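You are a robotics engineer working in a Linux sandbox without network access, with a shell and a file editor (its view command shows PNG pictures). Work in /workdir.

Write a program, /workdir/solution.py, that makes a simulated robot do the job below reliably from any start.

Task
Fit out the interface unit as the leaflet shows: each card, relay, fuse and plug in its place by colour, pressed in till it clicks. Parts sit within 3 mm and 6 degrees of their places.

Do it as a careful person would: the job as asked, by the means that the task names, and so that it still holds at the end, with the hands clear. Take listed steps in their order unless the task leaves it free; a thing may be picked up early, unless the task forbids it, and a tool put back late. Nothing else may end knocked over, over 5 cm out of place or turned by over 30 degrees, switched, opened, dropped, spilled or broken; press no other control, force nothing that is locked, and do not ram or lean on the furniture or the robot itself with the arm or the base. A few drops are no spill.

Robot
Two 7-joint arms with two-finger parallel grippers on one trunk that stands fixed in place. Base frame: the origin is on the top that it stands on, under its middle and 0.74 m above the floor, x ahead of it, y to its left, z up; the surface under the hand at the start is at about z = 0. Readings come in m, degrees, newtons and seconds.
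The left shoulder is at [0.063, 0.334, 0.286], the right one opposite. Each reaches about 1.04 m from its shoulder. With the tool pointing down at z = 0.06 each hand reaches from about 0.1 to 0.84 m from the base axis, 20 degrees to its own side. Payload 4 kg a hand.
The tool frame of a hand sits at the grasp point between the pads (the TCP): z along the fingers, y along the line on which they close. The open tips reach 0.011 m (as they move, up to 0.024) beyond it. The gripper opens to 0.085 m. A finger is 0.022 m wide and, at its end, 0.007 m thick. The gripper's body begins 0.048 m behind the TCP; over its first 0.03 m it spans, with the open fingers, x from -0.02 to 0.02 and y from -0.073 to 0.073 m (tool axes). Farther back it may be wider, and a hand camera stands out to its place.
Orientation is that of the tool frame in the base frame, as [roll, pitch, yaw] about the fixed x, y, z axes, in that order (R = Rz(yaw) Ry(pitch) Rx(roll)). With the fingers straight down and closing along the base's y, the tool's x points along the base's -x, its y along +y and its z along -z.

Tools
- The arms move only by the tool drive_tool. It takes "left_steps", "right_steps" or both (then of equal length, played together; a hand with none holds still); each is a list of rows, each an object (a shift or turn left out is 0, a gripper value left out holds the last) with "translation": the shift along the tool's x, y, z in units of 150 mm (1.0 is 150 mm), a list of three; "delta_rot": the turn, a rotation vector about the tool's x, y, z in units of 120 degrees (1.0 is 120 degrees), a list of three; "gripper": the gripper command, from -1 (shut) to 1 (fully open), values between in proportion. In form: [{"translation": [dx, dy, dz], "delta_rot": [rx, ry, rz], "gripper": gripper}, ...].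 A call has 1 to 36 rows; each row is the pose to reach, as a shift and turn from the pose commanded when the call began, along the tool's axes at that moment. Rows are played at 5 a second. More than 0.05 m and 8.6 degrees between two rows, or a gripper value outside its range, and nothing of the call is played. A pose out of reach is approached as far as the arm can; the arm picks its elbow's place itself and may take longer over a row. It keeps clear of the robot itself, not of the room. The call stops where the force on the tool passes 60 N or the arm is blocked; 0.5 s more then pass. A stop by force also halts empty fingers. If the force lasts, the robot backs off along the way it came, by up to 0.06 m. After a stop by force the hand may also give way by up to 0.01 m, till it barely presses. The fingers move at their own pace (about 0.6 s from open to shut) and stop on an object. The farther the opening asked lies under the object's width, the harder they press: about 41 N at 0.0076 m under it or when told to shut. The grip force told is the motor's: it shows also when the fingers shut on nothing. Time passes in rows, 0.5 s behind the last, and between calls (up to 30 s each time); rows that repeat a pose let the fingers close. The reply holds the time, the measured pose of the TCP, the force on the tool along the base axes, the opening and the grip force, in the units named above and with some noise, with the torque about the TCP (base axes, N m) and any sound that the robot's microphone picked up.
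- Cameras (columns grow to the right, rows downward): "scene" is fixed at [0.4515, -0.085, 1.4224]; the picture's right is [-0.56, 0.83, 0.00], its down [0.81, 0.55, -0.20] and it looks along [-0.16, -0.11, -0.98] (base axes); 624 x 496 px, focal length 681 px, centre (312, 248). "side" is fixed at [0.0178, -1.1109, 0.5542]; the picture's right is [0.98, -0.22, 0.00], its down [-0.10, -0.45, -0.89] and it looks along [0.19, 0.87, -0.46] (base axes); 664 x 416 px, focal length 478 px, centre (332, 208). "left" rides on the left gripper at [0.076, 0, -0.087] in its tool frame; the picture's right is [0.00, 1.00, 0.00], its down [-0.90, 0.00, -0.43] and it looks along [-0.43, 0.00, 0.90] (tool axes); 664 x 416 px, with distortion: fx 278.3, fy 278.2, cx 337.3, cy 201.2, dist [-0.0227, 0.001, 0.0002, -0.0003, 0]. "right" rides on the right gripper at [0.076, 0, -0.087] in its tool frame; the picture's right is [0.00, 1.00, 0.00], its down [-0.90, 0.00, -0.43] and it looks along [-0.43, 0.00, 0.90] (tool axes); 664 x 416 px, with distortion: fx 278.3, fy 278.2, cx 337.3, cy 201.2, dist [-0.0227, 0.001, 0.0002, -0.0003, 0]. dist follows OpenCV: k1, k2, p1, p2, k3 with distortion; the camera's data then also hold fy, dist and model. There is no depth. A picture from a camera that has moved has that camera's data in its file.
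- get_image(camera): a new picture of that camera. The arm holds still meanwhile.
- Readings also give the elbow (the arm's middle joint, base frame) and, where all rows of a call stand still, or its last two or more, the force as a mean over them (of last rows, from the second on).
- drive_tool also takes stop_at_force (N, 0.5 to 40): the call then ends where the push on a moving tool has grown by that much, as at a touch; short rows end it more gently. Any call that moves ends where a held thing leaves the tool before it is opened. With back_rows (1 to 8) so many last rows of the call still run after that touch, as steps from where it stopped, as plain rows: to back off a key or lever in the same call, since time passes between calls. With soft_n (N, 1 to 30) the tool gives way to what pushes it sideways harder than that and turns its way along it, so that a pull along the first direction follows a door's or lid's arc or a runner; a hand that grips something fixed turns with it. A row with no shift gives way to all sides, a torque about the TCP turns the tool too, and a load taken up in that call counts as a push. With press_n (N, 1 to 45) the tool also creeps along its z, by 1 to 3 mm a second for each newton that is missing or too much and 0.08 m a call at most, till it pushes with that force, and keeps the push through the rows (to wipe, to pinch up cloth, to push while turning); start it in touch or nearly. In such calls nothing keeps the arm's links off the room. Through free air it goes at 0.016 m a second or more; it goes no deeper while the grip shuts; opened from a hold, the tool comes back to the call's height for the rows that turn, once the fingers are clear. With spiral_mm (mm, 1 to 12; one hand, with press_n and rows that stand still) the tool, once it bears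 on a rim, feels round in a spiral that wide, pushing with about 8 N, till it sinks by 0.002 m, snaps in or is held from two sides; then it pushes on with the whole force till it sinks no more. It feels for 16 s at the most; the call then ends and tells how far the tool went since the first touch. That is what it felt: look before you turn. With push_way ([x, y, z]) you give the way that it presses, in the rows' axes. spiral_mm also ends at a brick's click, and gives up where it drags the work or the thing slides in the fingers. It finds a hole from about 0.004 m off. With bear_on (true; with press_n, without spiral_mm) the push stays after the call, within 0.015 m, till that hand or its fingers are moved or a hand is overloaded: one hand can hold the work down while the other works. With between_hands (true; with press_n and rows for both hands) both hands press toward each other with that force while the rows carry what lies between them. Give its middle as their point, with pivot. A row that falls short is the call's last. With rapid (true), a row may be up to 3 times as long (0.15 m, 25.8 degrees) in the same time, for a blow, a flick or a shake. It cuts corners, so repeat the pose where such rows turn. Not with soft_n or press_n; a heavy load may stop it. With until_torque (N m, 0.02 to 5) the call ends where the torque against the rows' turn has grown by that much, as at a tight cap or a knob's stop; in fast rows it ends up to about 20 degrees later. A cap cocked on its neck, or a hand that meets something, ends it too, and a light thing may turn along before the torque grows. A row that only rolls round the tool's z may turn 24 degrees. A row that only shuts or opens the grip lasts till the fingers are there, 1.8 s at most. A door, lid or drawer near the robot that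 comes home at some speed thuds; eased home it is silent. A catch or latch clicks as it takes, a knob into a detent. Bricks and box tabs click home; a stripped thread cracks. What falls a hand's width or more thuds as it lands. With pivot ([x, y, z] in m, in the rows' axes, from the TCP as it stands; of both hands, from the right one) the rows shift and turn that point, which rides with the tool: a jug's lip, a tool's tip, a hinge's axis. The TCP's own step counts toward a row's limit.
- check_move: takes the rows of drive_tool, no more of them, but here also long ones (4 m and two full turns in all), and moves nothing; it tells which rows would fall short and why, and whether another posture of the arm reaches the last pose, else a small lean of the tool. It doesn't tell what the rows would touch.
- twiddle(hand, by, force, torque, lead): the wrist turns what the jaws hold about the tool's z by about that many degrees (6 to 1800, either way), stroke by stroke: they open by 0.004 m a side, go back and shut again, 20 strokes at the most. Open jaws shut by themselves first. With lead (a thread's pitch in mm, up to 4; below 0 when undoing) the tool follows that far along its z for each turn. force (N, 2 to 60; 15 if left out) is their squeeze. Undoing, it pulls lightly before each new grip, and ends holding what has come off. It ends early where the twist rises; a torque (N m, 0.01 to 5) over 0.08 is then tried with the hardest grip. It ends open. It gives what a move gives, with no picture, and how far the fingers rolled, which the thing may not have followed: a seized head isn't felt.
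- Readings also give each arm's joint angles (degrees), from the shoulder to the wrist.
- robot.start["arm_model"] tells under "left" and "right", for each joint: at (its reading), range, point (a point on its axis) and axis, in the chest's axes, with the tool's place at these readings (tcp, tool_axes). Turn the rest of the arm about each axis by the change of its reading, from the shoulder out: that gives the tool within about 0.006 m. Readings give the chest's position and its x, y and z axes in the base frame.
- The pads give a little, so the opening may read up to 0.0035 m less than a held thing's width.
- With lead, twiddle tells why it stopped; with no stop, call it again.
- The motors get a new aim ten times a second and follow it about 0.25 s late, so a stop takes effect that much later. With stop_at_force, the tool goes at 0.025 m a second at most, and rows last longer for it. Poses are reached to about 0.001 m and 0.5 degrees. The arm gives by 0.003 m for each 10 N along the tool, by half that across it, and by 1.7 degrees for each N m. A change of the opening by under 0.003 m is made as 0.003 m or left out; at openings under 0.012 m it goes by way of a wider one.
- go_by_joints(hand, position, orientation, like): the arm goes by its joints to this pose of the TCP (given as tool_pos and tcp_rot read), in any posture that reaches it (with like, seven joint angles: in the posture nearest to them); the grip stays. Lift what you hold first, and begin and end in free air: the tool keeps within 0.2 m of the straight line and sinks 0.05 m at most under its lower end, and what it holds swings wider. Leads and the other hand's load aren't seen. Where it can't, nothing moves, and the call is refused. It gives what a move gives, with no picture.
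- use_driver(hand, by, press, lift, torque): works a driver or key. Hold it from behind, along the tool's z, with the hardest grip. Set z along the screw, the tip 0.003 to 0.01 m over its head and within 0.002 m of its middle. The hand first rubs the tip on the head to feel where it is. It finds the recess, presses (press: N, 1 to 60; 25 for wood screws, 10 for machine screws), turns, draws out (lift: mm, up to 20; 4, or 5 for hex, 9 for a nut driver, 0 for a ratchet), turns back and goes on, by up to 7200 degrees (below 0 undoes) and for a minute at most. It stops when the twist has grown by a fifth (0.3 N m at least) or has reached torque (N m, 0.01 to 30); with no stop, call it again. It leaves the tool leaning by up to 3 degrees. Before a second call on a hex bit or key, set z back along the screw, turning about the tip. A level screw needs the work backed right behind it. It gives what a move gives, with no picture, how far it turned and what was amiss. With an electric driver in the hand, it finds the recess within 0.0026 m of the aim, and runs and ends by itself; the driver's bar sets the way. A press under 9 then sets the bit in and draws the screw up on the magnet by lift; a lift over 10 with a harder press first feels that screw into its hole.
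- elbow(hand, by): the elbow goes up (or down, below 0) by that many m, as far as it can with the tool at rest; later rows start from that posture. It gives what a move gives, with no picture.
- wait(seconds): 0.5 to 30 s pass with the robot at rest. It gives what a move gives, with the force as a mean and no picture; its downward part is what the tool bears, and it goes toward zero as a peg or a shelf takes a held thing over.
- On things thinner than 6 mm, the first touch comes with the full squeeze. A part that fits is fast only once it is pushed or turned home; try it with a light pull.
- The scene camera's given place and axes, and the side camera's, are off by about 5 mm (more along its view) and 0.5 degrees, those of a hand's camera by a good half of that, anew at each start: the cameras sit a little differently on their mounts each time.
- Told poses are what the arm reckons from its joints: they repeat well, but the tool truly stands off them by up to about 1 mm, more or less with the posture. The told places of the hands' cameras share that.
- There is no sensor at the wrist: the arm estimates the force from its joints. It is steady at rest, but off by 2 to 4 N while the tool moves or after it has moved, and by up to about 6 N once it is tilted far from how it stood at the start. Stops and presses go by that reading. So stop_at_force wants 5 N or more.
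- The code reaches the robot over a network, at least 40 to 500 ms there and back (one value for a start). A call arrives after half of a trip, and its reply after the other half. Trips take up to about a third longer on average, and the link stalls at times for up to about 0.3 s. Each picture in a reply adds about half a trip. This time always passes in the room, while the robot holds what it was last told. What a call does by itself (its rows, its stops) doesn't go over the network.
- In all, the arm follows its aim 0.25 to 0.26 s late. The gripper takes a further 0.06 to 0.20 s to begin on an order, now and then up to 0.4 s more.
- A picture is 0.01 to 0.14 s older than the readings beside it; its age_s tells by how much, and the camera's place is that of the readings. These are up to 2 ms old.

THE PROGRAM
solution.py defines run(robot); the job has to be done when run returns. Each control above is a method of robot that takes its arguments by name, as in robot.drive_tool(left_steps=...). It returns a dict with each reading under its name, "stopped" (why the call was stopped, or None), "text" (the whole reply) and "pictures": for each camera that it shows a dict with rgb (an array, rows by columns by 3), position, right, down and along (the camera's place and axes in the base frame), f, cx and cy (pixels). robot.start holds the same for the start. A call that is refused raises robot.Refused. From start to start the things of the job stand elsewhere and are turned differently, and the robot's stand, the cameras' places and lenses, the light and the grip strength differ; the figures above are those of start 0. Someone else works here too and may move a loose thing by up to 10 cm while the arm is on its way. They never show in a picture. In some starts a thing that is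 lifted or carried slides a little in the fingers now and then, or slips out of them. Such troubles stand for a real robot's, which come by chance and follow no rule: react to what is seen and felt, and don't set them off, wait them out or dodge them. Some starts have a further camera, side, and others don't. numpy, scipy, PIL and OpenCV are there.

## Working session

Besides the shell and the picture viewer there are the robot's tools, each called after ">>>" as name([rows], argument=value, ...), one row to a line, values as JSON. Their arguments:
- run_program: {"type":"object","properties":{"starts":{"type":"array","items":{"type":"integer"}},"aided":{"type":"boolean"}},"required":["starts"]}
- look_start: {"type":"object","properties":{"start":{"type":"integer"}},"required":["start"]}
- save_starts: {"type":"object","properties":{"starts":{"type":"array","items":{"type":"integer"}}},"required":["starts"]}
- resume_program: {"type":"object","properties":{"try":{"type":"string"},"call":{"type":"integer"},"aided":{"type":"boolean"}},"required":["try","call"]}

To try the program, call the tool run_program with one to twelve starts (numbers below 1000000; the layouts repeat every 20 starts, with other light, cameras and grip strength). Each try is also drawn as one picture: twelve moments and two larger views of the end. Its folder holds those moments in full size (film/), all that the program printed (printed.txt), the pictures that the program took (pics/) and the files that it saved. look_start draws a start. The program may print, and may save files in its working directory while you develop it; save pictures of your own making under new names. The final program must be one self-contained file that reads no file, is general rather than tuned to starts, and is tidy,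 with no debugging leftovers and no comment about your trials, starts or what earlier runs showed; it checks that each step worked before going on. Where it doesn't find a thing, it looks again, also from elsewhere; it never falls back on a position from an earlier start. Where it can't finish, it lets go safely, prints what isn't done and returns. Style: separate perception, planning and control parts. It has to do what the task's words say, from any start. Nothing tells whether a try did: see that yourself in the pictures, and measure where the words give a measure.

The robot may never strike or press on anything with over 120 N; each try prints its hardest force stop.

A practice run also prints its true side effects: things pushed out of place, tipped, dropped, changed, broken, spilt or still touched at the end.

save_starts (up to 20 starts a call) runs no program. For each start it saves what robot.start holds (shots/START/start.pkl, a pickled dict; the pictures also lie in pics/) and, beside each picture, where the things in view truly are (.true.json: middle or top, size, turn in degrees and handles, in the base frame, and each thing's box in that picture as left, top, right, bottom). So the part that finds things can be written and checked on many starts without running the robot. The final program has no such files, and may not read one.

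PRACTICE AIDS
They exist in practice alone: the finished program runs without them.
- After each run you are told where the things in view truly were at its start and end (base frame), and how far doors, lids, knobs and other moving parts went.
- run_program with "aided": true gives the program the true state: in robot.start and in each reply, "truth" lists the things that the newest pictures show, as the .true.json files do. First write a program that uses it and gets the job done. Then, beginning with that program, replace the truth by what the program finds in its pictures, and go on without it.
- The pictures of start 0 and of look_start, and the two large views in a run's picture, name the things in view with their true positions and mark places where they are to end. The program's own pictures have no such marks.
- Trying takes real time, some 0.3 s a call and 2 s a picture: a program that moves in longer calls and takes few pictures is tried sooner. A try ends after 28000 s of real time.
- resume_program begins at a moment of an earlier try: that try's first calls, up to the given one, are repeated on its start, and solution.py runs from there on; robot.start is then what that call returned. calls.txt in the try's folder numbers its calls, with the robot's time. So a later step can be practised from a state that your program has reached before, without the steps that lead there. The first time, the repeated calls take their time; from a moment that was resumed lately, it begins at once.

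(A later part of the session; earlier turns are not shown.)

```bash
cd /workdir && cat dev/src/00_head.py dev/src/10_models.py dev/src/20_view.py
```

```text
"""Fit out the interface unit as its leaflet shows.

The program surveys the bench with the hand cameras, calibrates them on the unit, reads the leaflet and then fits
the cards, relays, fuses and plugs in the leaflet's order. Each part is found by fitting a box model to pictures,
taken with a grip that is clear both where it lies and where it goes, and pressed in until it clicks. The small
parts, which can click in aslant, are then pressed once more from above.

Lengths are in millimetres and angles in degrees; a pose is a 4 x 4 matrix in the base frame.
"""
import heapq
import itertools
from collections import Counter
from contextlib import suppress
from dataclasses import dataclass, field, replace
from functools import cached_property, lru_cache, partial

import cv2
import numpy as np
from scipy.optimize import least_squares, linear_sum_assignment
from scipy.spatial.transform import Rotation

# ======================================================================================================================
# Geometry
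# ======================================================================================================================

UP = np.array([0.0, 0.0, 1.0])


def pose_of(rotation=np.eye(3), position=(0, 0, 0)):
    rotation, position = np.asarray(rotation, float), np.asarray(position, float)
    pose = np.zeros(np.broadcast_shapes(rotation.shape[:-2], position.shape[:-1]) + (4, 4))
    pose[..., :3, :3], pose[..., :3, 3], pose[..., 3, 3] = rotation, position, 1
    return pose


def shift(x=0.0, y=0.0, z=0.0):
    return pose_of(position=(x, y, z))


def turn(axis, degrees):
    angles = np.asarray(degrees, float)
    matrices = Rotation.from_euler(axis, angles.reshape(-1, 1), degrees=True).as_matrix()
    return pose_of(matrices.reshape(angles.shape + (3, 3)))


def flat_pose(x, y, yaw):
    return shift(x, y) @ turn("z", yaw)


def heading(pose):
    return np.degrees(np.arctan2(pose[1, 0], pose[0, 0]))


def swivelled(pose, angles):
    """The pose turned about the vertical through its origin, once for each angle."""
    return shift(*pose[:3, 3]) @ turn("z", angles) @ pose_of(pose[:3, :3])


def twist(vector):
    """The pose of a small motion, given as a shift and a rotation vector."""
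    return pose_of(Rotation.from_rotvec(vector[..., 3:], degrees=True).as_matrix(), vector[..., :3])


def twist_of(pose):
    return np.r_[pose[:3, 3], Rotation.from_matrix(pose[:3, :3]).as_rotvec(degrees=True)]


def inverse(pose):
    back = np.swapaxes(pose[..., :3, :3], -1, -2)
    return pose_of(back, -(back @ pose[..., :3, 3:])[..., 0])


def apply(pose, points):
    return np.asarray(points, float) @ pose[:3, :3].T + pose[:3, 3]


def raised(pose, height):
    return shift(z=height) @ pose


def unit(vectors):
    return vectors / (np.linalg.norm(vectors, axis=-1, keepdims=True) + 1e-12)


def angles_to(ways, way):
    return np.degrees(np.arccos(np.clip(ways @ unit(way), -1, 1)))


def difference(a, b):
    """Distance and angle between two poses."""
    step = twist_of(inverse(a) @ b)
    return np.linalg.norm(step[:3]), np.linalg.norm(step[3:])


def ramp(values, low, high):
    return np.clip((values - low) / (high - low), 0, 1)


class Solids:
    """A set of boxes, each with a pose, half sizes and a radius by which it is rounded out."""

    def __init__(self, poses=(), half=(), radius=0.0):
        self.poses = np.asarray(poses, float).reshape(-1, 4, 4)
        self.half = np.asarray(half, float).reshape(-1, 3)
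        self.radius = np.broadcast_to(np.asarray(radius, float), len(self.half))

    def __add__(self, other):
        return Solids(np.r_[self.poses, other.poses], np.r_[self.half, other.half], np.r_[self.radius, other.radius])

    def __len__(self):
        return len(self.half)

    def __getitem__(self, index):
        return Solids(self.poses[index], self.half[index], self.radius[index])

    def at(self, pose):
        """The boxes moved by a pose, or a copy of them for each of a column of poses."""
        copies = pose.size // 16
        return Solids(pose @ self.poses, np.tile(self.half, (copies, 1)), np.tile(self.radius, copies))

    def grown(self, margin):
        return Solids(self.poses, self.half, self.radius + margin)

    def near(self, point, distance):
        local = ((point - self.poses[:, :3, 3])[:, None] @ self.poses[:, :3, :3])[:, 0]
        return self[np.linalg.norm(local - np.clip(local, -self.half, self.half), axis=1) < distance + self.radius]

    def corners(self):
        signs = np.array(list(itertools.product((-1, 1), repeat=3)))
        local = signs * (self.half + self.radius[:, None])[:, None]
        return local @ np.swapaxes(self.poses[:, :3, :3], 1, 2) + self.poses[:, None, :3, 3]

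    def surface(self):
        """Points spread over all faces, with their normals, the area each stands for and the box it belongs to."""
        face = np.array(list(itertools.product(np.linspace(-0.8, 0.8, 5), np.linspace(-0.8, 0.8, 5), (-1, 1))))
        local = np.concatenate([np.roll(face, turns, axis=1) for turns in range(3)])
        outward, axes = np.trunc(local), np.swapaxes(self.poses[:, :3, :3], 1, 2)
        points = (local * self.half[:, None]) @ axes + self.poses[:, None, :3, 3]
        areas = np.where(outward == 0, 0.4 * self.half[:, None], 1).prod(-1)
        return points.reshape(-1, 3), (outward @ axes).reshape(-1, 3), areas.ravel(), np.arange(areas.size) // len(local)

    def entries(self, eyes, ways):
        """For each box and each ray, how many of its ways the ray goes from its eye till it enters the box, or inf."""
        rotations, half = self.poses[:, :3, :3], (self.half + self.radius[:, None] - 0.15)[:, None]
        starts = ((eyes - self.poses[:, None, :3, 3]) @ rotations).astype(np.float32)
        rates = 1 / ((ways @ rotations).astype(np.float32) + np.float32(1e-12))
        spans, middles = half.astype(np.float32) * np.abs(rates), -starts * rates
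        enter, leave = np.maximum.reduce((middles - spans).T), np.minimum.reduce((middles + spans).T)
        return np.where((enter < leave) & (leave > 0), enter, np.inf).T

    def depths(self, eye, points):
        """For each point, how far the first box is that the eye sees in its direction; 1 is as far as the point."""
        parts = np.array_split(points - eye, len(points) // 4000 + 1)
        return np.concatenate([self.entries(eye, ways).min(0, initial=np.inf) for ways in parts])

    def hide(self, eye, points):
        return self.depths(eye, points) < 1

    def gaps(self, poses, body, cap=40.0):
        """Least distance to a body for each row of poses (rows x boxes of the body), capped, by separating axes."""
        if len(poses) > 400:
            return np.concatenate([self.gaps(rows, body, cap) for rows in np.array_split(poses, len(poses) // 400 + 1)])
        result = np.full(len(poses), float(cap))
        if not len(self) or not len(poses):
            return result
        centres = poses[..., :3, 3].reshape(-1, 3)
        local = (centres[None] - self.poses[:, None, :3, 3]) @ self.poses[:, :3, :3]
        outside = local - np.clip(local, -self.half[:, None], self.half[:, None])
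        size = np.tile(np.linalg.norm(body.half, axis=1) + body.radius, len(poses))
        own, other = np.nonzero(np.linalg.norm(outside, axis=-1) - size - self.radius[:, None] < cap)
        row, box = np.divmod(other, len(body))
        axes = np.swapaxes(poses[row, box, :3, :3], 1, 2) @ self.poses[own, :3, :3]
        crossed = np.cross(np.eye(3)[None, :, None], axes[:, None]).reshape(-1, 9, 3)
        tests = unit(np.concatenate([np.broadcast_to(np.eye(3), axes.shape), axes, crossed,
                                     outside[own, other][:, None]], axis=1))
        apart = (np.abs(tests @ local[own, other][..., None]) - np.abs(tests) @ self.half[own][..., None]
                 - np.abs(tests @ np.swapaxes(axes, 1, 2)) @ body.half[box][..., None])[..., 0]
        apart[np.linalg.norm(tests, axis=-1) < 0.5] = -np.inf
        np.minimum.at(result, row, apart.max(1) - self.radius[own] - body.radius[box])
        return result


def box(xs, ys, zs, radius=0.0):
    """A box from its extents; a single number stands for a size that is centred on zero."""
    limits = np.array([(-e / 2, e / 2) if np.isscalar(e) else sorted(e) for e in (xs, ys, zs)], float)
    return Solids(shift(*limits.mean(1)), np.diff(limits, axis=1)[:, 0] / 2, radius)


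def joined(solids):
    return sum(solids, Solids())


def box_edges(solids):
    pairs = [(a, a | bit) for a in range(8) for bit in (1, 2, 4) if not a & bit]
    return solids.corners()[:, pairs].reshape(-1, 2, 3)


def outline(points):
    points = np.asarray(points, float)
    return np.stack([points, np.roll(points, -1, axis=0)], axis=1)


def rectangle(x, y, z, width, length):
    return outline([(x + a * width / 2, y + b * length / 2, z) for a, b in ((-1, -1), (1, -1), (1, 1), (-1, 1))])


def ring(x, y, z, radius, sides=6):
    angles = np.arange(sides) * 2 * np.pi / sides
    reach = radius / np.cos(np.pi / sides)
    return outline(np.c_[x + reach * np.cos(angles), y + reach * np.sin(angles), np.full(sides, z)])


# ======================================================================================================================
# Models of the hardware. Seen from the front of a thing, x runs to the right, y to the back and z up.
# ======================================================================================================================

HALF_TURNS = turn("z", [0, 180])


class Shape:
    """What a thing looks like: its boxes with the finish of each, and the lines along which pictures show edges."""

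    def __init__(self, boxes, edges):
        self.solids = joined(solid for solid, _ in boxes)
        self.finishes = [finish for _, finish in boxes]
        self.edges = np.concatenate(edges)


class Kind(Shape):
    """A kind of part. Its origin is under the middle of its foot, and "paint" stands for the colour of each part.

    holds: the boxes that the pads can take, each after the axis along which the fingers then close
    spare_holds: more of them, used only to pick the part up where it has fallen
    foot: how deep it goes into its socket
    entry: how far above its seat it first meets the unit, if that is not at the socket
    lift: how far it is raised before it is carried off
    lie: how far it is tipped when it lies on a wide side
    """

    def __init__(self, name, boxes, marks, holds, foot, entry=None, lift=70.0, lie=90.0, symmetric=True,
                 spare_holds=()):
        super().__init__(boxes, [box_edges(solid) for solid, _ in boxes] + marks)
        self.name, self.holds, self.foot, self.entry, self.lift = name, holds, foot, entry or foot, lift
        self.spare_holds = list(spare_holds)
        self.turns = HALF_TURNS if symmetric else HALF_TURNS[:1]
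        self.height = self.solids.corners()[..., 2].max()
        self.middle = np.array([0, 0, self.height / 2])
        bright = self.solids[[finish in ("paint", "green") for finish in self.finishes]].surface()
        self.heart = np.average(bright[0], 0, bright[2])   # the middle of its coloured surface
        self.lyings = [self.resting(turn("y", lie) @ flip) for flip in HALF_TURNS]
        self.leanings = [self.resting(turn("y", 110) @ flip) for flip in HALF_TURNS]   # it sinks to lie when let go
        standings = [self.resting(turn("x", angle)) for angle in (0, 90, 180) if symmetric]
        self.perches = [rest @ flip for rest in standings for flip in HALF_TURNS]   # on a narrow side
        self.rests = self.lyings[:1] + standings if symmetric else self.lyings       # all that look different

    def cue(self, colour):
        """The colours by which a part of this kind stands out."""
        return tuple(sorted({colour, *self.finishes} & set(PAINTS)))

    def alike(self, a, b):
        """Whether two poses show the part turned about the same way."""
        return any(np.sum((a @ flip)[:3, :3] * b[:3, :3]) > 1 + 2 * np.cos(np.radians(25)) for flip in self.turns)

    def distinct(self, poses, count):
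        """The first of the poses that are all turned differently."""
        chosen = []
        for pose in poses:
            if len(chosen) < count and not any(self.alike(pose, other) for other in chosen):
                chosen.append(pose)
        return chosen

    def resting(self, rotation):
        """The pose in which the part, turned so, rests on the bench with its middle over the origin."""
        pose = rotation @ shift(*-self.middle)
        return raised(pose, -self.solids.at(pose).corners()[..., 2].min())


RELAY = Kind("relay", [(box(12, 18, (0, 8)), "dark"), (box(21, 28, (8, 12)), "dark"), (box(21, 28, (12, 44)), "paint")],
             [rectangle(0, 0, 44, 9, 14)], foot=8,
             holds=[(0, box(21, 28, (8, 44))), (1, box(21, 28, (8, 44))), (2, box(12, 18, (0, 44)))])
FUSE = Kind("fuse", [(box(4, 24, (0, 10)), "grey"), (box(9, 29, (10, 29)), "paint"), (box(11, 30, (29, 32)), "paint")],
            [], foot=10, lie=87,
            holds=[(0, box(11, 30, (10, 32))), (1, box(9, 30, (10, 32))), (2, box(4, 24, (0, 32)))])
PLUG = Kind("plug", [(box(8, 24, (0, 9)), "paint"), (box(15, 27, (9, 28)), "paint")],
            [ring(0, 5 * i, 28.5, 1.9, 4) for i in range(-2, 3)], foot=9,
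            holds=[(0, box(15, 27, (9, 28))), (1, box(15, 27, (9, 28))), (2, box(8, 24, (0, 28)))])
CARD_HANDLE, CARD_CONNECTOR = box(14, 30, (100.5, 120.5)), box(6, (-22, 34), (0, 8))
CARD = Kind("card", [(CARD_CONNECTOR, "grey"), (box(10, (-27, 39), (8, 18)), "grey"),
                     (box(1.6, 100, (11, 98)), "green"), (box(24, 120, (98, 100.5)), "paint"),
                     (box(18, (-48, -18), (100.5, 101.1)), "dark"), (CARD_HANDLE, "paint")],
            [ring(0, y, 101, 2.6) for y in (-55, 55)] + [rectangle(0, 6, 18, 1.8, 66)],
            foot=8, entry=83, lift=140, lie=85.5, symmetric=False,
            holds=[(1, CARD_HANDLE)], spare_holds=[(0, CARD_HANDLE), (1, CARD_CONNECTOR)])
CARD_SEAM = np.array([(0.9, y, 18.2) for y in range(-23, 36, 2)])   # where its connector meets its green board
CARD_LEANS = shift(-3.5) @ turn("y", [2, -2.6])                     # in a slot, as a rule to its heavier side

# The sockets of the unit in the order of the leaflet: the kind each takes and the pose of a part that sits home in it.
CAGE_X, CAGE_TOP, CAGE_PITCH = -92.0, 110.0, 25.4
ROW_X, RELAY_Y, FUSE_Y = (20, 60, 100, 140), 34.0, -40.0
SOCKETS = ([(CARD, shift(CAGE_X + CAGE_PITCH * i, 0, 16)) for i in range(-2, 3)]
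           + [(RELAY, shift(x, RELAY_Y, 24)) for x in ROW_X]
           + [(FUSE, shift(x, FUSE_Y, 16)) for x in ROW_X[:2]]
           + [(PLUG, shift(x, FUSE_Y, 17)) for x in ROW_X[2:]])
COLOURS = {CARD: ("red", "white", "yellow", "green", "blue"), RELAY: ("orange", "orange", "purple", "purple"),
           FUSE: ("pink", "teal"), PLUG: ("green", "green")}


def make_unit():
    boxes = [(box(324, 148, (0, 10)), "grey"), (box((CAGE_X - 66, CAGE_X + 66), 120, (10, 24)), "dark")]
    edges = [rectangle(0, 0, 10, 324, 148)]
    for i, x in enumerate(ROW_X):
        boxes += [(box((x - 14, x + 14), (RELAY_Y - 32, RELAY_Y + 32), (16, 32)), "dark"),
                  (box((x - 10, x + 10), (FUSE_Y - 19, FUSE_Y + 19), (10, 26)), "dark" if i < 2 else None)]
        edges += [rectangle(x, RELAY_Y, 32, 27.9, 63.8), rectangle(x, RELAY_Y, 32, 12.7, 18.7),
                  rectangle(x, FUSE_Y, 26, 19.8, 37.7), rectangle(x, FUSE_Y, 26, 4.5 if i < 2 else 8.5, 24.5)]
        edges += [ring(x + dx, RELAY_Y + dy, 33, 2.8) for dx in (-8, 0, 8) for dy in (-25, 25)]
    for side in (-1, 1):
        rail = box((CAGE_X - 66, CAGE_X + 66), (54.5 * side, 64 * side), (98, CAGE_TOP))
        boxes += [(box((CAGE_X + 66 * side, CAGE_X + 68.5 * side), 132, (10, CAGE_TOP)), None), (rail, "grey")]
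        boxes += [(box(8.8, (47 * side, 54 * side), (24, 108)).at(shift(seat[0, 3])), "dark") for _, seat in SOCKETS[:5]]
        edges.append(box_edges(rail))
    return Shape(boxes, edges + [rectangle(seat[0, 3], 6, 24, 6.6, 56.6) for _, seat in SOCKETS[:5]])


UNIT = make_unit()
BACKPLANE = box((CAGE_X - 66, CAGE_X + 66), 120, (10, 24))
UNIT_BULK = (box(324, 148, (0, 10)) + box(22, 190, (0, 8)) + box((CAGE_X - 69, CAGE_X + 69), 132, (0, CAGE_TOP))
             + box((0, 160), 36, (0, 18)).at(shift(0, RELAY_Y))
             + joined(box(28, 64, (0, 33)).at(shift(x, RELAY_Y)) + box(20, 38, (0, 26)).at(shift(x, FUSE_Y)) for x in ROW_X))

# The holder for the small parts, with the pose of a part that stands in each pocket.
HOLDER_TOP = 16.0
POCKETS = [(kind, shift(x, y, HOLDER_TOP - kind.foot))
           for y, kinds in ((32, [RELAY] * 4), (-32, [PLUG, FUSE] * 2)) for x, kind in zip((-69, -23, 23, 69), kinds)]
HOLDER = Shape([(box(190, 120, (0, HOLDER_TOP)), "paint")],
               [box_edges(box(190, 120, (0, HOLDER_TOP)))]
               + [rectangle(*seat[:2, 3], HOLDER_TOP, *(2 * kind.solids.half[0, :2] + 2)) for kind, seat in POCKETS])

# The rack for the cards, with the pose of a card in each slot.
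SLOTS = [shift(40 * i, 0, 6) for i in range(-2, 3)]
RACK_BULK = box(200, 120, (0, 40))


def rack_with_cards(slots):
    boxes = [(CARD.solids[i].at(slot), finish) for slot in slots for i, finish in ((2, None), (3, "paint"))]
    return Shape([(RACK_BULK, None if len(slots) > 3 else "rose")] + boxes,
                 [box_edges(RACK_BULK)] + [box_edges(CARD.solids[3].at(slot)) for slot in slots])


# The leaflet on its stand, with the origin under the middle of its lower edge. On the sheet, y runs up the page.
SHEET = turn("x", 60.5)
PLAN = SHEET @ shift(151.5, 68)   # the drawing of the finished unit from above
PLAN_SCALE = 0.279
LEAFLET = Shape([(box(xs, ys, (-1, 0)).at(SHEET), finish) for xs, ys, finish in (
                    ((0, 210), (0, 36), "grey"), ((106, 197), (47, 89), "ink"), ((10, 50), (58, 95), "ink"),
                    ((55, 210), (96, 125), "grey"), ((-210, 0), (0, 130), "grey"))]
                + [(box(420, (-30, -6), (-1, 0)), "bench")]
                + [(box((215 * side, 240 * side), (-30, 40), (-1, 0)), "bench") for side in (-1, 1)],
                [apply(SHEET, rectangle(0, 148.5, 0.2, 420, 297)),
                 apply(PLAN, rectangle(0, 0, 0.2, 324 * PLAN_SCALE, 148 * PLAN_SCALE))]
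                + [apply(SHEET, [[(x, 10, 0.2), (x, 287, 0.2)]]) for x in range(-200, 201, 100)])
LEAFLET_BULK = box(424, (-3, 302), (-60, 2)).at(SHEET) + box(424, (60, 196), (0, 100)) + box(424, (130, 196), (0, 250))

# The bench as seen from the unit, which is bolted to its middle: its top, the wall at its left and the rail at its back.
BENCH_TOP = box(4000, 4000, (-100, 0))
BENCH_AREA = ((-590, 590), (-400, 370))
BENCH_BORDERS = box((-1200, -610), 3000, (0, 1500)) + box(3000, (380, 800), (0, 300))

# Room that is kept free while the things on the bench have not been located.
ROOM_FOR_SMALL_PARTS = box(4000, 4000, (0, 55))
ROOM_FOR_ANYTHING = box(4000, 4000, (0, 135)) + box(4000, (0, 310), (-300, 0)).at(shift(0, 60) @ SHEET)

# The robot's own fixed parts: the two shoulder columns and the mast between them, behind which no arm may reach.
ROBOT_BULK = (joined(box(0, (y, y), (0, 290), 52).at(shift(60)) for y in (-330, 330))
              + joined(box(70, 70, (0, 50), 2).at(turn("z", yaw)) + box(96, 40, (0, 50), 2).at(turn("z", 2 * yaw))
                       for yaw in (0, 45))
              + box((-115, 78), 56, (50, 112)) + box((-600, 0), 0, (0, 1100), 24).at(shift(z=100) @ turn("y", -13.5)))

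CAMERA_MOUNT = pose_of(np.array([[0, 1, 0], [-0.903, 0, -0.4297], [-0.4297, 0, 0.903]]).T, (76.4, 0, -87))
PAD_WIDTH, PAD_LENGTH, FULL_OPENING = 22.0, 38.0, 85.0


def finger_tip(opening):
    """How far the finger tips reach beyond the TCP; they swing on links as they open."""
    return 24 - 57 + np.sqrt(57 ** 2 - (opening / 2 - 6) ** 2)


def fingers(opening, closed_to=None):
    """Pads and finger backs, swept from one opening to a narrower one."""
    inner = opening if closed_to is None else closed_to
    near, far = finger_tip(opening) - PAD_LENGTH, finger_tip(inner)
    return joined(box(PAD_WIDTH, (side * inner / 2, side * (opening / 2 + 7)), (near, far))
                  + box(16, (side * (inner / 2 + 7), side * (opening / 2 + 14)), (near, far - 6)) for side in (-1, 1))


def finger_links(opening):
    """The palm, and the bars between the hinges of both fingers."""

    def bar(start, end, width):
        (y, z), (dy, dz) = np.add(start, end) / 2, np.subtract(end, start)
        return box(width - 6, 6, np.hypot(dy, dz) + 6, 3.5).at(shift(0, y, z) @ turn("x", np.degrees(np.arctan2(-dy, dz))))

    half, level = opening / 2, finger_tip(opening) - 47
    inner, outer, wide = (half + 6, level), (half + 22, level), 56 + half / 3
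    knuckle = wide, level - np.sqrt(56 ** 2 - (wide - outer[0]) ** 2)
    bars = bar(inner, outer, 28) + bar(outer, knuckle, 26) + bar(inner, (13, -83), 39) + bar(knuckle, (31, -88), 22)
    return joined(bars.at(flip) for flip in HALF_TURNS) + box(40, 78, (-105, -48))


HAND_BODY = (box(50, 50, (-186, -117), 14) + box((-59, -35), 38, (-126, -84)) + box((35, 86), 96, (-180, -130))
             + box(28, 28, (-28, 0)).at(CAMERA_MOUNT) + box(0, 0, (-310, -200), 46))


def hand_bulk(opening, closed_to=None):
    """Everything from the wrist on, with more room kept around the parts that are farther from the finger tips."""
    return fingers(opening, closed_to) + finger_links(opening).grown(1.5) + HAND_BODY.grown(4)


# ======================================================================================================================
# Perception: pictures
# ======================================================================================================================


def camera_pose(picture):
    axes = np.array([picture["right"], picture["down"], picture["along"]], float).T
    return pose_of(Rotation.from_matrix(axes).as_matrix(), 1000 * np.array(picture["position"], float))


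@dataclass(eq=False)
class Camera:
    """What is learnt about a hand camera: its lens, how it truly sits on its mount, and its colour cast."""
    focal: np.ndarray
    centre: np.ndarray
    distortion: np.ndarray
    size: np.ndarray
    correction: np.ndarray = field(default_factory=lambda: np.eye(4))
    gains: np.ndarray = field(default_factory=lambda: np.ones(3))

    @classmethod
    def of(cls, picture):
        return cls(np.array([picture["f"], picture.get("fy", picture["f"])]),
                   np.array([picture["cx"], picture["cy"]]) - 0.5, np.array(picture.get("dist", np.zeros(5))),
                   np.array(picture["rgb"].shape[1::-1]))

    def pixels(self, points):
        """Where points given in the camera's frame show; those far outside the picture are kept outside."""
        x, y = np.moveaxis(np.clip(points[..., :2] / np.maximum(points[..., 2:], 1e-3), -2, 2), -1, 0)
        k1, k2, p1, p2, k3 = self.distortion
        r2 = x * x + y * y
        stretch = 1 + r2 * (k1 + r2 * (k2 + r2 * k3))
        return self.centre + self.focal * np.stack([x * stretch + 2 * p1 * x * y + p2 * (r2 + 2 * x * x),
                                                    y * stretch + 2 * p2 * x * y + p1 * (r2 + 2 * y * y)], axis=-1)

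    def frames(self, pixels, border=0):
        return ((pixels >= border) & (pixels <= self.size - 1 - border)).all(-1)


@dataclass(eq=False)
class View:
    """A picture from a hand camera, with the hand as it stood."""
    camera: Camera
    image: np.ndarray
    told_pose: np.ndarray
    tool: np.ndarray
    opening: float
    likenesses: dict = field(default_factory=dict)

    @property
    def pose(self):
        return self.told_pose @ self.camera.correction

    @property
    def eye(self):
        return self.pose[:3, 3]

    @cached_property
    def hand(self):
        return (fingers(self.opening) + finger_links(self.opening)).at(self.tool)

    def colours(self):
        """Hue, saturation and brightness of each pixel, with the colour cast and the exposure taken out."""
        smooth = cv2.GaussianBlur(self.image.astype(np.float32), (0, 0), 0.6) * self.camera.gains.astype(np.float32)
        hue, saturation, brightness = cv2.split(cv2.cvtColor(smooth, cv2.COLOR_RGB2HSV))
        return hue, saturation, brightness / np.percentile(brightness[::4, ::4], 75)

    def pixels(self, points):
        return self.camera.pixels(apply(inverse(self.pose), points))

    def sample(self, image, pixels, smooth=cv2.INTER_LINEAR):
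        return cv2.remap(np.asarray(image, np.float32), pixels.astype(np.float32), None, smooth)

    def sees(self, points, blockers=Solids(), border=3):
        """For each point, whether it is in the picture and hidden neither by the hand nor by the blockers."""
        seen = self.camera.frames(self.pixels(points), border)
        seen[seen] = ~(self.hand.grown(1.5) + blockers).hide(self.eye, points[seen])
        return seen
```

```bash
cd /workdir && cat dev/src/21_colour.py dev/src/22_fit.py
```

```text
# ======================================================================================================================
# Perception: colours, and searching for a shape by them
# ======================================================================================================================

BENCH_TINT = np.array([0.05, 0.0, -0.11])   # log of the bench top's red, green and blue over its green, in white light
# The hue of each paint, and the saturation from which on a pixel is clearly not the bench or something grey.
PAINTS = {"red": (2, 0.4), "orange": (27, 0.45), "yellow": (51, 0.45), "green": (134, 0.18), "teal": (183, 0.2),
          "blue": (218, 0.35), "purple": (263, 0.2), "pink": (331, 0.36), "rose": (336, 0.16)}


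def balance_camera(view):
    """Takes the camera's colour cast from the commonest tint on the bench."""
    spots = np.array([(x, y, 0.0) for x in range(0, 440, 5) for y in range(-450, 450, 5)])
    samples = view.sample(view.image, view.pixels(spots[view.sees(spots, ROBOT_BULK)])[None])[0]
    logs = np.log(samples[samples.max(1) < max(250, np.percentile(samples.max(1), 20))] + 1)
    tints = (logs - logs[:, 1:2])[logs[:, 1] > np.median(logs[:, 1]) - 0.3]
    crowds = [np.sum(np.linalg.norm(tints - tint, axis=1) < 0.04) for tint in tints[::20]]
    nearby = np.linalg.norm(tints - tints[::20][np.argmax(crowds)], axis=1) < 0.05
    view.camera.gains = np.exp(BENCH_TINT - tints[nearby].mean(0))


def likeness(view, finish):
    """For each pixel, how much it looks like the finish (or like any one of a tuple of them), from 0 to 1."""
    if finish not in view.likenesses:
        hue, saturation, brightness = view.colours()
        if isinstance(finish, tuple):
            values = np.max([likeness(view, one) for one in finish], axis=0)
        elif finish == "dark":
            values = ramp(brightness, 0.65, 0.48) * ramp(saturation, 0.45, 0.3)
        elif finish == "ink":
            values = np.maximum(ramp(brightness, 0.8, 0.65), ramp(saturation, 0.2, 0.3))
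        elif finish in ("grey", "white"):
            values = ramp(saturation, 0.105, 0.07) * ramp(brightness, *((0.5, 0.62) if finish == "grey" else (0.85, 1.0)))
        elif finish == "bench":
            values = ramp(np.abs(hue - 42), 25, 15) * ramp(saturation, 0.07, 0.105) * ramp(saturation, 0.3, 0.22)
        else:
            middle, least = PAINTS[finish]
            values = ramp(np.abs((hue - middle + 180) % 360 - 180), 21, 12) * ramp(saturation, 0.7 * least, least)
        view.likenesses[finish] = np.rint(255 * values).astype(np.uint8)
    return view.likenesses[finish] * np.float32(1 / 255)


def agreement(views, shape, pose, paint, blockers=Solids()):
    """The share of the shape's visible surface that has the colours it should have."""
    points, normals, areas, boxes = shape.solids.at(pose).surface()
    matching = total = 0.0
    for view in views:
        weights = areas * ramp((unit(view.eye - points) * normals).sum(1), 0.2, 1)
        weights[weights > 0] *= view.sees(points[weights > 0], blockers + shape.solids.at(pose))
        for i, finish in enumerate(shape.finishes):
            if finish:
                values = view.sample(likeness(view, paint if finish == "paint" else finish), view.pixels(points)[None])[0]
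                matching, total = matching + values @ (weights * (boxes == i)), total + weights @ (boxes == i)
    return matching / (total + 1.0)


def silhouette(solids, eye, level, origin, cell, size):
    """The boxes as the eye sees them on a level plane: for each cell the index of the nearest box, or -1."""
    corners = solids.corners()
    cells = (eye + (corners - eye) * (level - eye[2]) / (corners[..., 2:] - eye[2]))[..., :2] - origin
    image = np.zeros((size, size), np.uint8)
    order = np.lexsort((-np.linalg.norm(solids.poses[:, :3, 3] - eye, axis=1), corners[..., 2].max(1).round()))
    for i in order:
        cv2.fillConvexPoly(image, cv2.convexHull((cells[i] * 16 / cell).astype(np.int32)), int(i) + 1, shift=4)
    return image.astype(int) - 1


def search(views, shape, poses, radius, level, cell, blockers=Solids(), paint=None):
    """Slides a shape over the views, as they show a level plane, up to the radius from each of the poses.

    Returns the best match for each pose, best first, with the area (square mm) whose colours speak for it less the
    area that speaks against it.
    """
    finishes = [paint if finish == "paint" else finish for finish in shape.finishes]
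    corners = np.concatenate([shape.solids.at(pose).corners().reshape(-1, 3) for pose in poses])
    centre = (corners.min(0) + corners.max(0))[:2] / 2
    half = int(1.2 * np.abs(corners[:, :2] - centre).max() / cell) + 6
    slack = np.ceil(np.broadcast_to(radius, 2) / cell).astype(int)
    axes = [centre[i] + cell * np.arange(-half - slack[i], half + slack[i] + 1) for i in range(2)]
    spots = np.stack([*np.meshgrid(*axes), np.full((len(axes[1]), len(axes[0])), level)], axis=-1)
    scores = np.zeros((len(poses), 2 * slack[1] + 1, 2 * slack[0] + 1), np.float32)
    for view in views:
        seen = view.sees(spots.reshape(-1, 3), blockers).reshape(spots.shape[:2]).astype(np.float32)
        pixels = view.pixels(spots)
        maps = {finish: view.sample(likeness(view, finish), pixels) * seen for finish in set(finishes) - {None}}
        for score, pose in zip(scores, poses):
            drawn = silhouette(shape.solids.at(pose), view.eye, level, centre - half * cell, cell, 2 * half + 1)
            for finish, values in maps.items():
                mask = np.array([own == finish for own in finishes] + [False], np.float32)[drawn]
                score += cv2.matchTemplate(2 * values - seen, mask, cv2.TM_CCORR)
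            if paint:
                covered = (drawn >= 0).astype(np.float32)
                rim = cv2.dilate(covered, np.ones((9, 9))) - covered
                score -= cv2.matchTemplate(maps[paint], rim, cv2.TM_CCORR)
    offsets = [(np.unravel_index(score.argmax(), score.shape)[::-1] - slack) * cell for score in scores]
    return sorted(((score.max() * cell ** 2 / len(views), shift(*offset) @ pose)
                   for score, offset, pose in zip(scores, offsets, poses)), key=lambda match: -match[0])


def search_widely(views, shape, pose, radius, swivel, level, **options):
    """A wide search for a large shape, and finer ones from there, where the shape's perspective is right."""
    pose = search(views, shape, swivelled(pose, np.arange(-swivel, swivel + 1, 5)), radius, level, 5, **options)[0][1]
    pose = search(views, shape, swivelled(pose, np.arange(-8, 9, 2)), 50, level, 3, **options)[0][1]
    return search(views, shape, swivelled(pose, np.arange(-2, 2.1, 0.5)), 6, level, 2, **options)[0][1]


def unexplained(view, finish, points, lookalikes):
    """How much the view shows the finish at each point, where no known thing with that finish is in line with it."""
    values = view.sample(cv2.blur(likeness(view, finish), (3, 3)), view.pixels(points))
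    values[values > 0] *= np.isinf(lookalikes.depths(view.eye, points[values > 0]))
    return values


def paint_centre(views, finish, place, size, blockers, lookalikes):
    """The middle of the space near a place that has the finish in all views; None if there is no such space."""
    cells = place + size * np.array(list(itertools.product(np.linspace(-1, 1, 31), repeat=3)))
    cells = cells[cells[:, 2] > 0]
    seen = np.array([view.sees(cells, blockers) for view in views])
    values = np.array([unexplained(view, finish, cells[None], lookalikes)[0] for view in views])
    weights = np.where(seen, 0.1 + 0.9 * values, 0.5).prod(0) * ((values * seen > 0.3).sum(0) > 1)
    if weights.sum() < 1:
        return None
    centre = place
    for reach in size * np.array([1.5, 0.9, 0.7, 0.7]):
        centre = np.average(cells, 0, weights * np.exp(-(np.linalg.norm(cells - centre, axis=1) / reach) ** 4) + 1e-9)
    return centre


def search_freely(views, kind, colour, centre, blockers, lookalikes):
    """Poses, best first, in which a part that is turned any way about the centre explains the colours in the views."""
    finishes = [colour if finish == "paint" else finish for finish in kind.finishes]
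    disc = np.array([(x, y, 0) for x in range(-11, 12) for y in range(-11, 12) if np.hypot(x, y) < 11.5])
    rays = []
    for view in views:
        points = centre + disc @ view.pose[:3, :3].T * kind.height / 13
        points = points[view.sees(points)]
        values = [2 * view.sample(cv2.blur(likeness(view, finish), (3, 3)), view.pixels(points)[None])[0] - 1
                  if finish else np.zeros(len(points)) for finish in finishes]
        worth = np.array([0.4 if finish in ("dark", "grey") else 1.0 for finish in finishes])[:, None]
        worth = worth * np.where(np.isinf(lookalikes.depths(view.eye, points)) | (np.array(values) < 0), 1, 0.2)
        rays.append((view.eye, points - view.eye, blockers.depths(view.eye, points), values * worth))

    def score(poses):
        total = 0
        for eye, ways, limits, values in rays:
            entries = kind.solids.at(poses[:, None]).entries(eye, ways).reshape(len(poses), len(values), -1)
            total += (values[entries.argmin(1), np.arange(len(ways))] * (entries.min(1) < limits)).sum(1)
        return total

    dice = np.random.default_rng(0)
    turns = Rotation.from_quat(dice.normal(size=(1200, 4))).as_matrix()
    poses = pose_of(turns, centre) @ shift(*-kind.heart)
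    scores = np.concatenate([score(some) for some in np.array_split(poses, 40)])
    for count, spread in ((50, 1.0), (40, 0.8), (30, 0.6), (20, 0.5), (14, 0.4), (10, 0.3), (8, 0.2), (8, 0.15)):
        best, poses, scores = kind.distinct(poses[np.argsort(-scores)], count), [], []
        for pose in best:
            steps = dice.normal(size=(30, 6)) * spread * np.repeat([kind.height / 11, 12], 3)
            tried = np.r_[pose[None], pose @ shift(*kind.heart) @ twist(steps) @ shift(*-kind.heart)]
            values = score(tried)
            poses.append(tried[values.argmax()])
            scores.append(values.max())
        poses, scores = np.array(poses), np.array(scores)
    return poses[np.argsort(-scores)]


# ======================================================================================================================
# Perception: fitting a model to the edges in pictures
# ======================================================================================================================

MOUNT_SPREAD = np.array([2, 2, 2, 0.2, 0.2, 0.2])


@dataclass
class Fit:
    """A fitted pose, with three shares that tell how far to trust it."""
    pose: np.ndarray
    seen: float = 0.0        # of the model's edges, those in view
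    support: float = 0.0     # of the edges in view, those that showed
    agreement: float = 0.0   # of the surface in view, what has the right colour

    @property
    def merit(self):
        return self.support * self.agreement


def edge_samples(view, shape, pose, blockers):
    """Points along the edges that should show in the view, their normals in the picture, and their share of all."""
    ends = apply(pose, shape.edges)
    spans = np.diff(view.pixels(ends), axis=1)[:, 0]
    counts = np.clip(np.linalg.norm(spans, axis=1) / 3, 0, 40).round().astype(int)
    edge = np.repeat(np.arange(len(ends)), counts)
    along = (np.arange(len(edge)) - (np.cumsum(counts) - counts)[edge] + 0.75) / (counts[edge] + 0.5)
    points = ends[edge, 0] + (ends[edge, 1] - ends[edge, 0]) * along[:, None]
    facing = ~shape.solids.at(pose).hide(view.eye, points)
    points, edge = points[facing], edge[facing]
    seen = view.sees(points, blockers, 6)
    return points[seen], unit(spans[edge[seen]]) @ [[0, 1], [-1, 0]], seen.sum() / max(len(seen), 1)


def nearest_edges(view, pixels, normals, reach):
    """How far along its normal each pixel is from an edge in the picture, and how distinct that edge is (0 to 1)."""
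    steps = np.arange(-reach - 1, reach + 1.01, 0.5)
    lines = pixels[:, None] + normals[:, None] * steps[:, None]
    tangents = (normals @ [[0, 1], [-1, 0]])[:, None]
    strips = np.concatenate([lines + side * tangents for side in (-1, 0, 1)], axis=1)
    profiles = np.mean(np.split(view.sample(view.image, strips, cv2.INTER_CUBIC), 3, axis=1), 0)
    slopes = np.linalg.norm(profiles[:, 2:] - profiles[:, :-2], axis=-1) / np.sqrt(3)
    before, here, after, steps = slopes[:, :-2], slopes[:, 1:-1], slopes[:, 2:], steps[2:-2]
    merits = ((here >= before) & (here > after) & (here > 2.5)) * np.sqrt(here) * np.exp(-1.4 * (steps / reach) ** 2)
    best = np.arange(len(pixels)), merits.argmax(1)
    offsets = steps[best[1]] + 0.25 * (before - after)[best] / np.minimum((before - 2 * here + after)[best], -1e-6)
    return offsets, ramp(here[best], 2, 10) * (merits[best] > 0)


def fit_edges(views, shape, pose, frame, spread, paint=None, blockers=Solids(), reaches=(4, 2.5, 1.5)):
    """Moves a shape, along and about the axes of the frame by about the spread, until its edges lie on those seen."""
    spread = np.asarray(spread, float)
    free = np.flatnonzero(spread)
    state, result = np.zeros(6), Fit(pose)

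    def place(values):
        return frame @ twist(values) @ inverse(frame) @ pose

    for reach in reaches:
        current, targets, shares = place(state), [], []
        for view in views:
            points, normals, share = edge_samples(view, shape, current, blockers)
            shares.append(share)
            if len(points):
                offsets, weights = nearest_edges(view, view.pixels(points), normals, reach)
                goals = (view.pixels(points) * normals).sum(1) + offsets
                targets.append((view, apply(inverse(current), points), normals, goals, weights))
        if not targets:
            break

        def errors(values):
            moved = place(values)
            return np.concatenate([(view.pixels(apply(moved, points)) * normals).sum(1) - goals
                                   for view, points, normals, goals, _ in targets])

        start, weights = errors(state), np.concatenate([target[-1] for target in targets])
        slopes = np.array([errors(state + 0.01 * np.eye(6)[i]) - start for i in free]).T / 0.01
        prior, step = np.diag(spread[free] ** -2.0), np.zeros(len(free))
        for scale in reach * np.array([0.8, 0.6, 0.4, 0.3, 0.3, 0.3]):
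            weighted = slopes.T * weights / (1 + ((start + slopes @ step) / scale) ** 2) ** 2
            step = np.linalg.solve(weighted @ slopes + prior, -weighted @ start - prior @ state[free])
        state[free] += step
        support = np.mean(weights * np.exp(-((start + slopes @ step) / 0.7) ** 2))
        result = Fit(place(state), max(shares), support)
    result.agreement = agreement(views, shape, result.pose, paint, blockers)
    return result


def fit_upright(views, shape, pose, slide, swivel, rise=0.0, lean=0.0, **options):
    """Fits a shape that rests on something level: it may slide and swivel by about so much, and perhaps rise and lean."""
    return fit_edges(views, shape, pose, shift(*pose[:3, 3]), (slide, slide, rise, lean, lean, swivel), **options)


def correct_mount(views, fits):
    """Corrects the mount of the views' camera so that its fits of the unit agree on one level pose.

    Returns that pose, and by how many pixels the views still disagree with it.
    """
    camera, points = views[0].camera, UNIT.edges.reshape(-1, 3)
    seen = [points[view.sees(apply(fit.pose, points))][::6] for view, fit in zip(views, fits)]
    targets = [view.pixels(apply(fit.pose, own)) for view, fit, own in zip(views, fits, seen)]

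    def errors(values):
        camera.correction = twist(values[3:])
        return np.concatenate([(view.pixels(apply(flat_pose(*values[:3]), own)) - target).ravel()
                               for view, own, target in zip(views, seen, targets)] + [values[3:] / MOUNT_SPREAD])

    first = fits[0].pose
    values = least_squares(errors, np.r_[first[:2, 3], heading(first), np.zeros(6)], loss="soft_l1").x
    return flat_pose(*values[:3]), np.sqrt(np.mean(errors(values)[:-6] ** 2))
```

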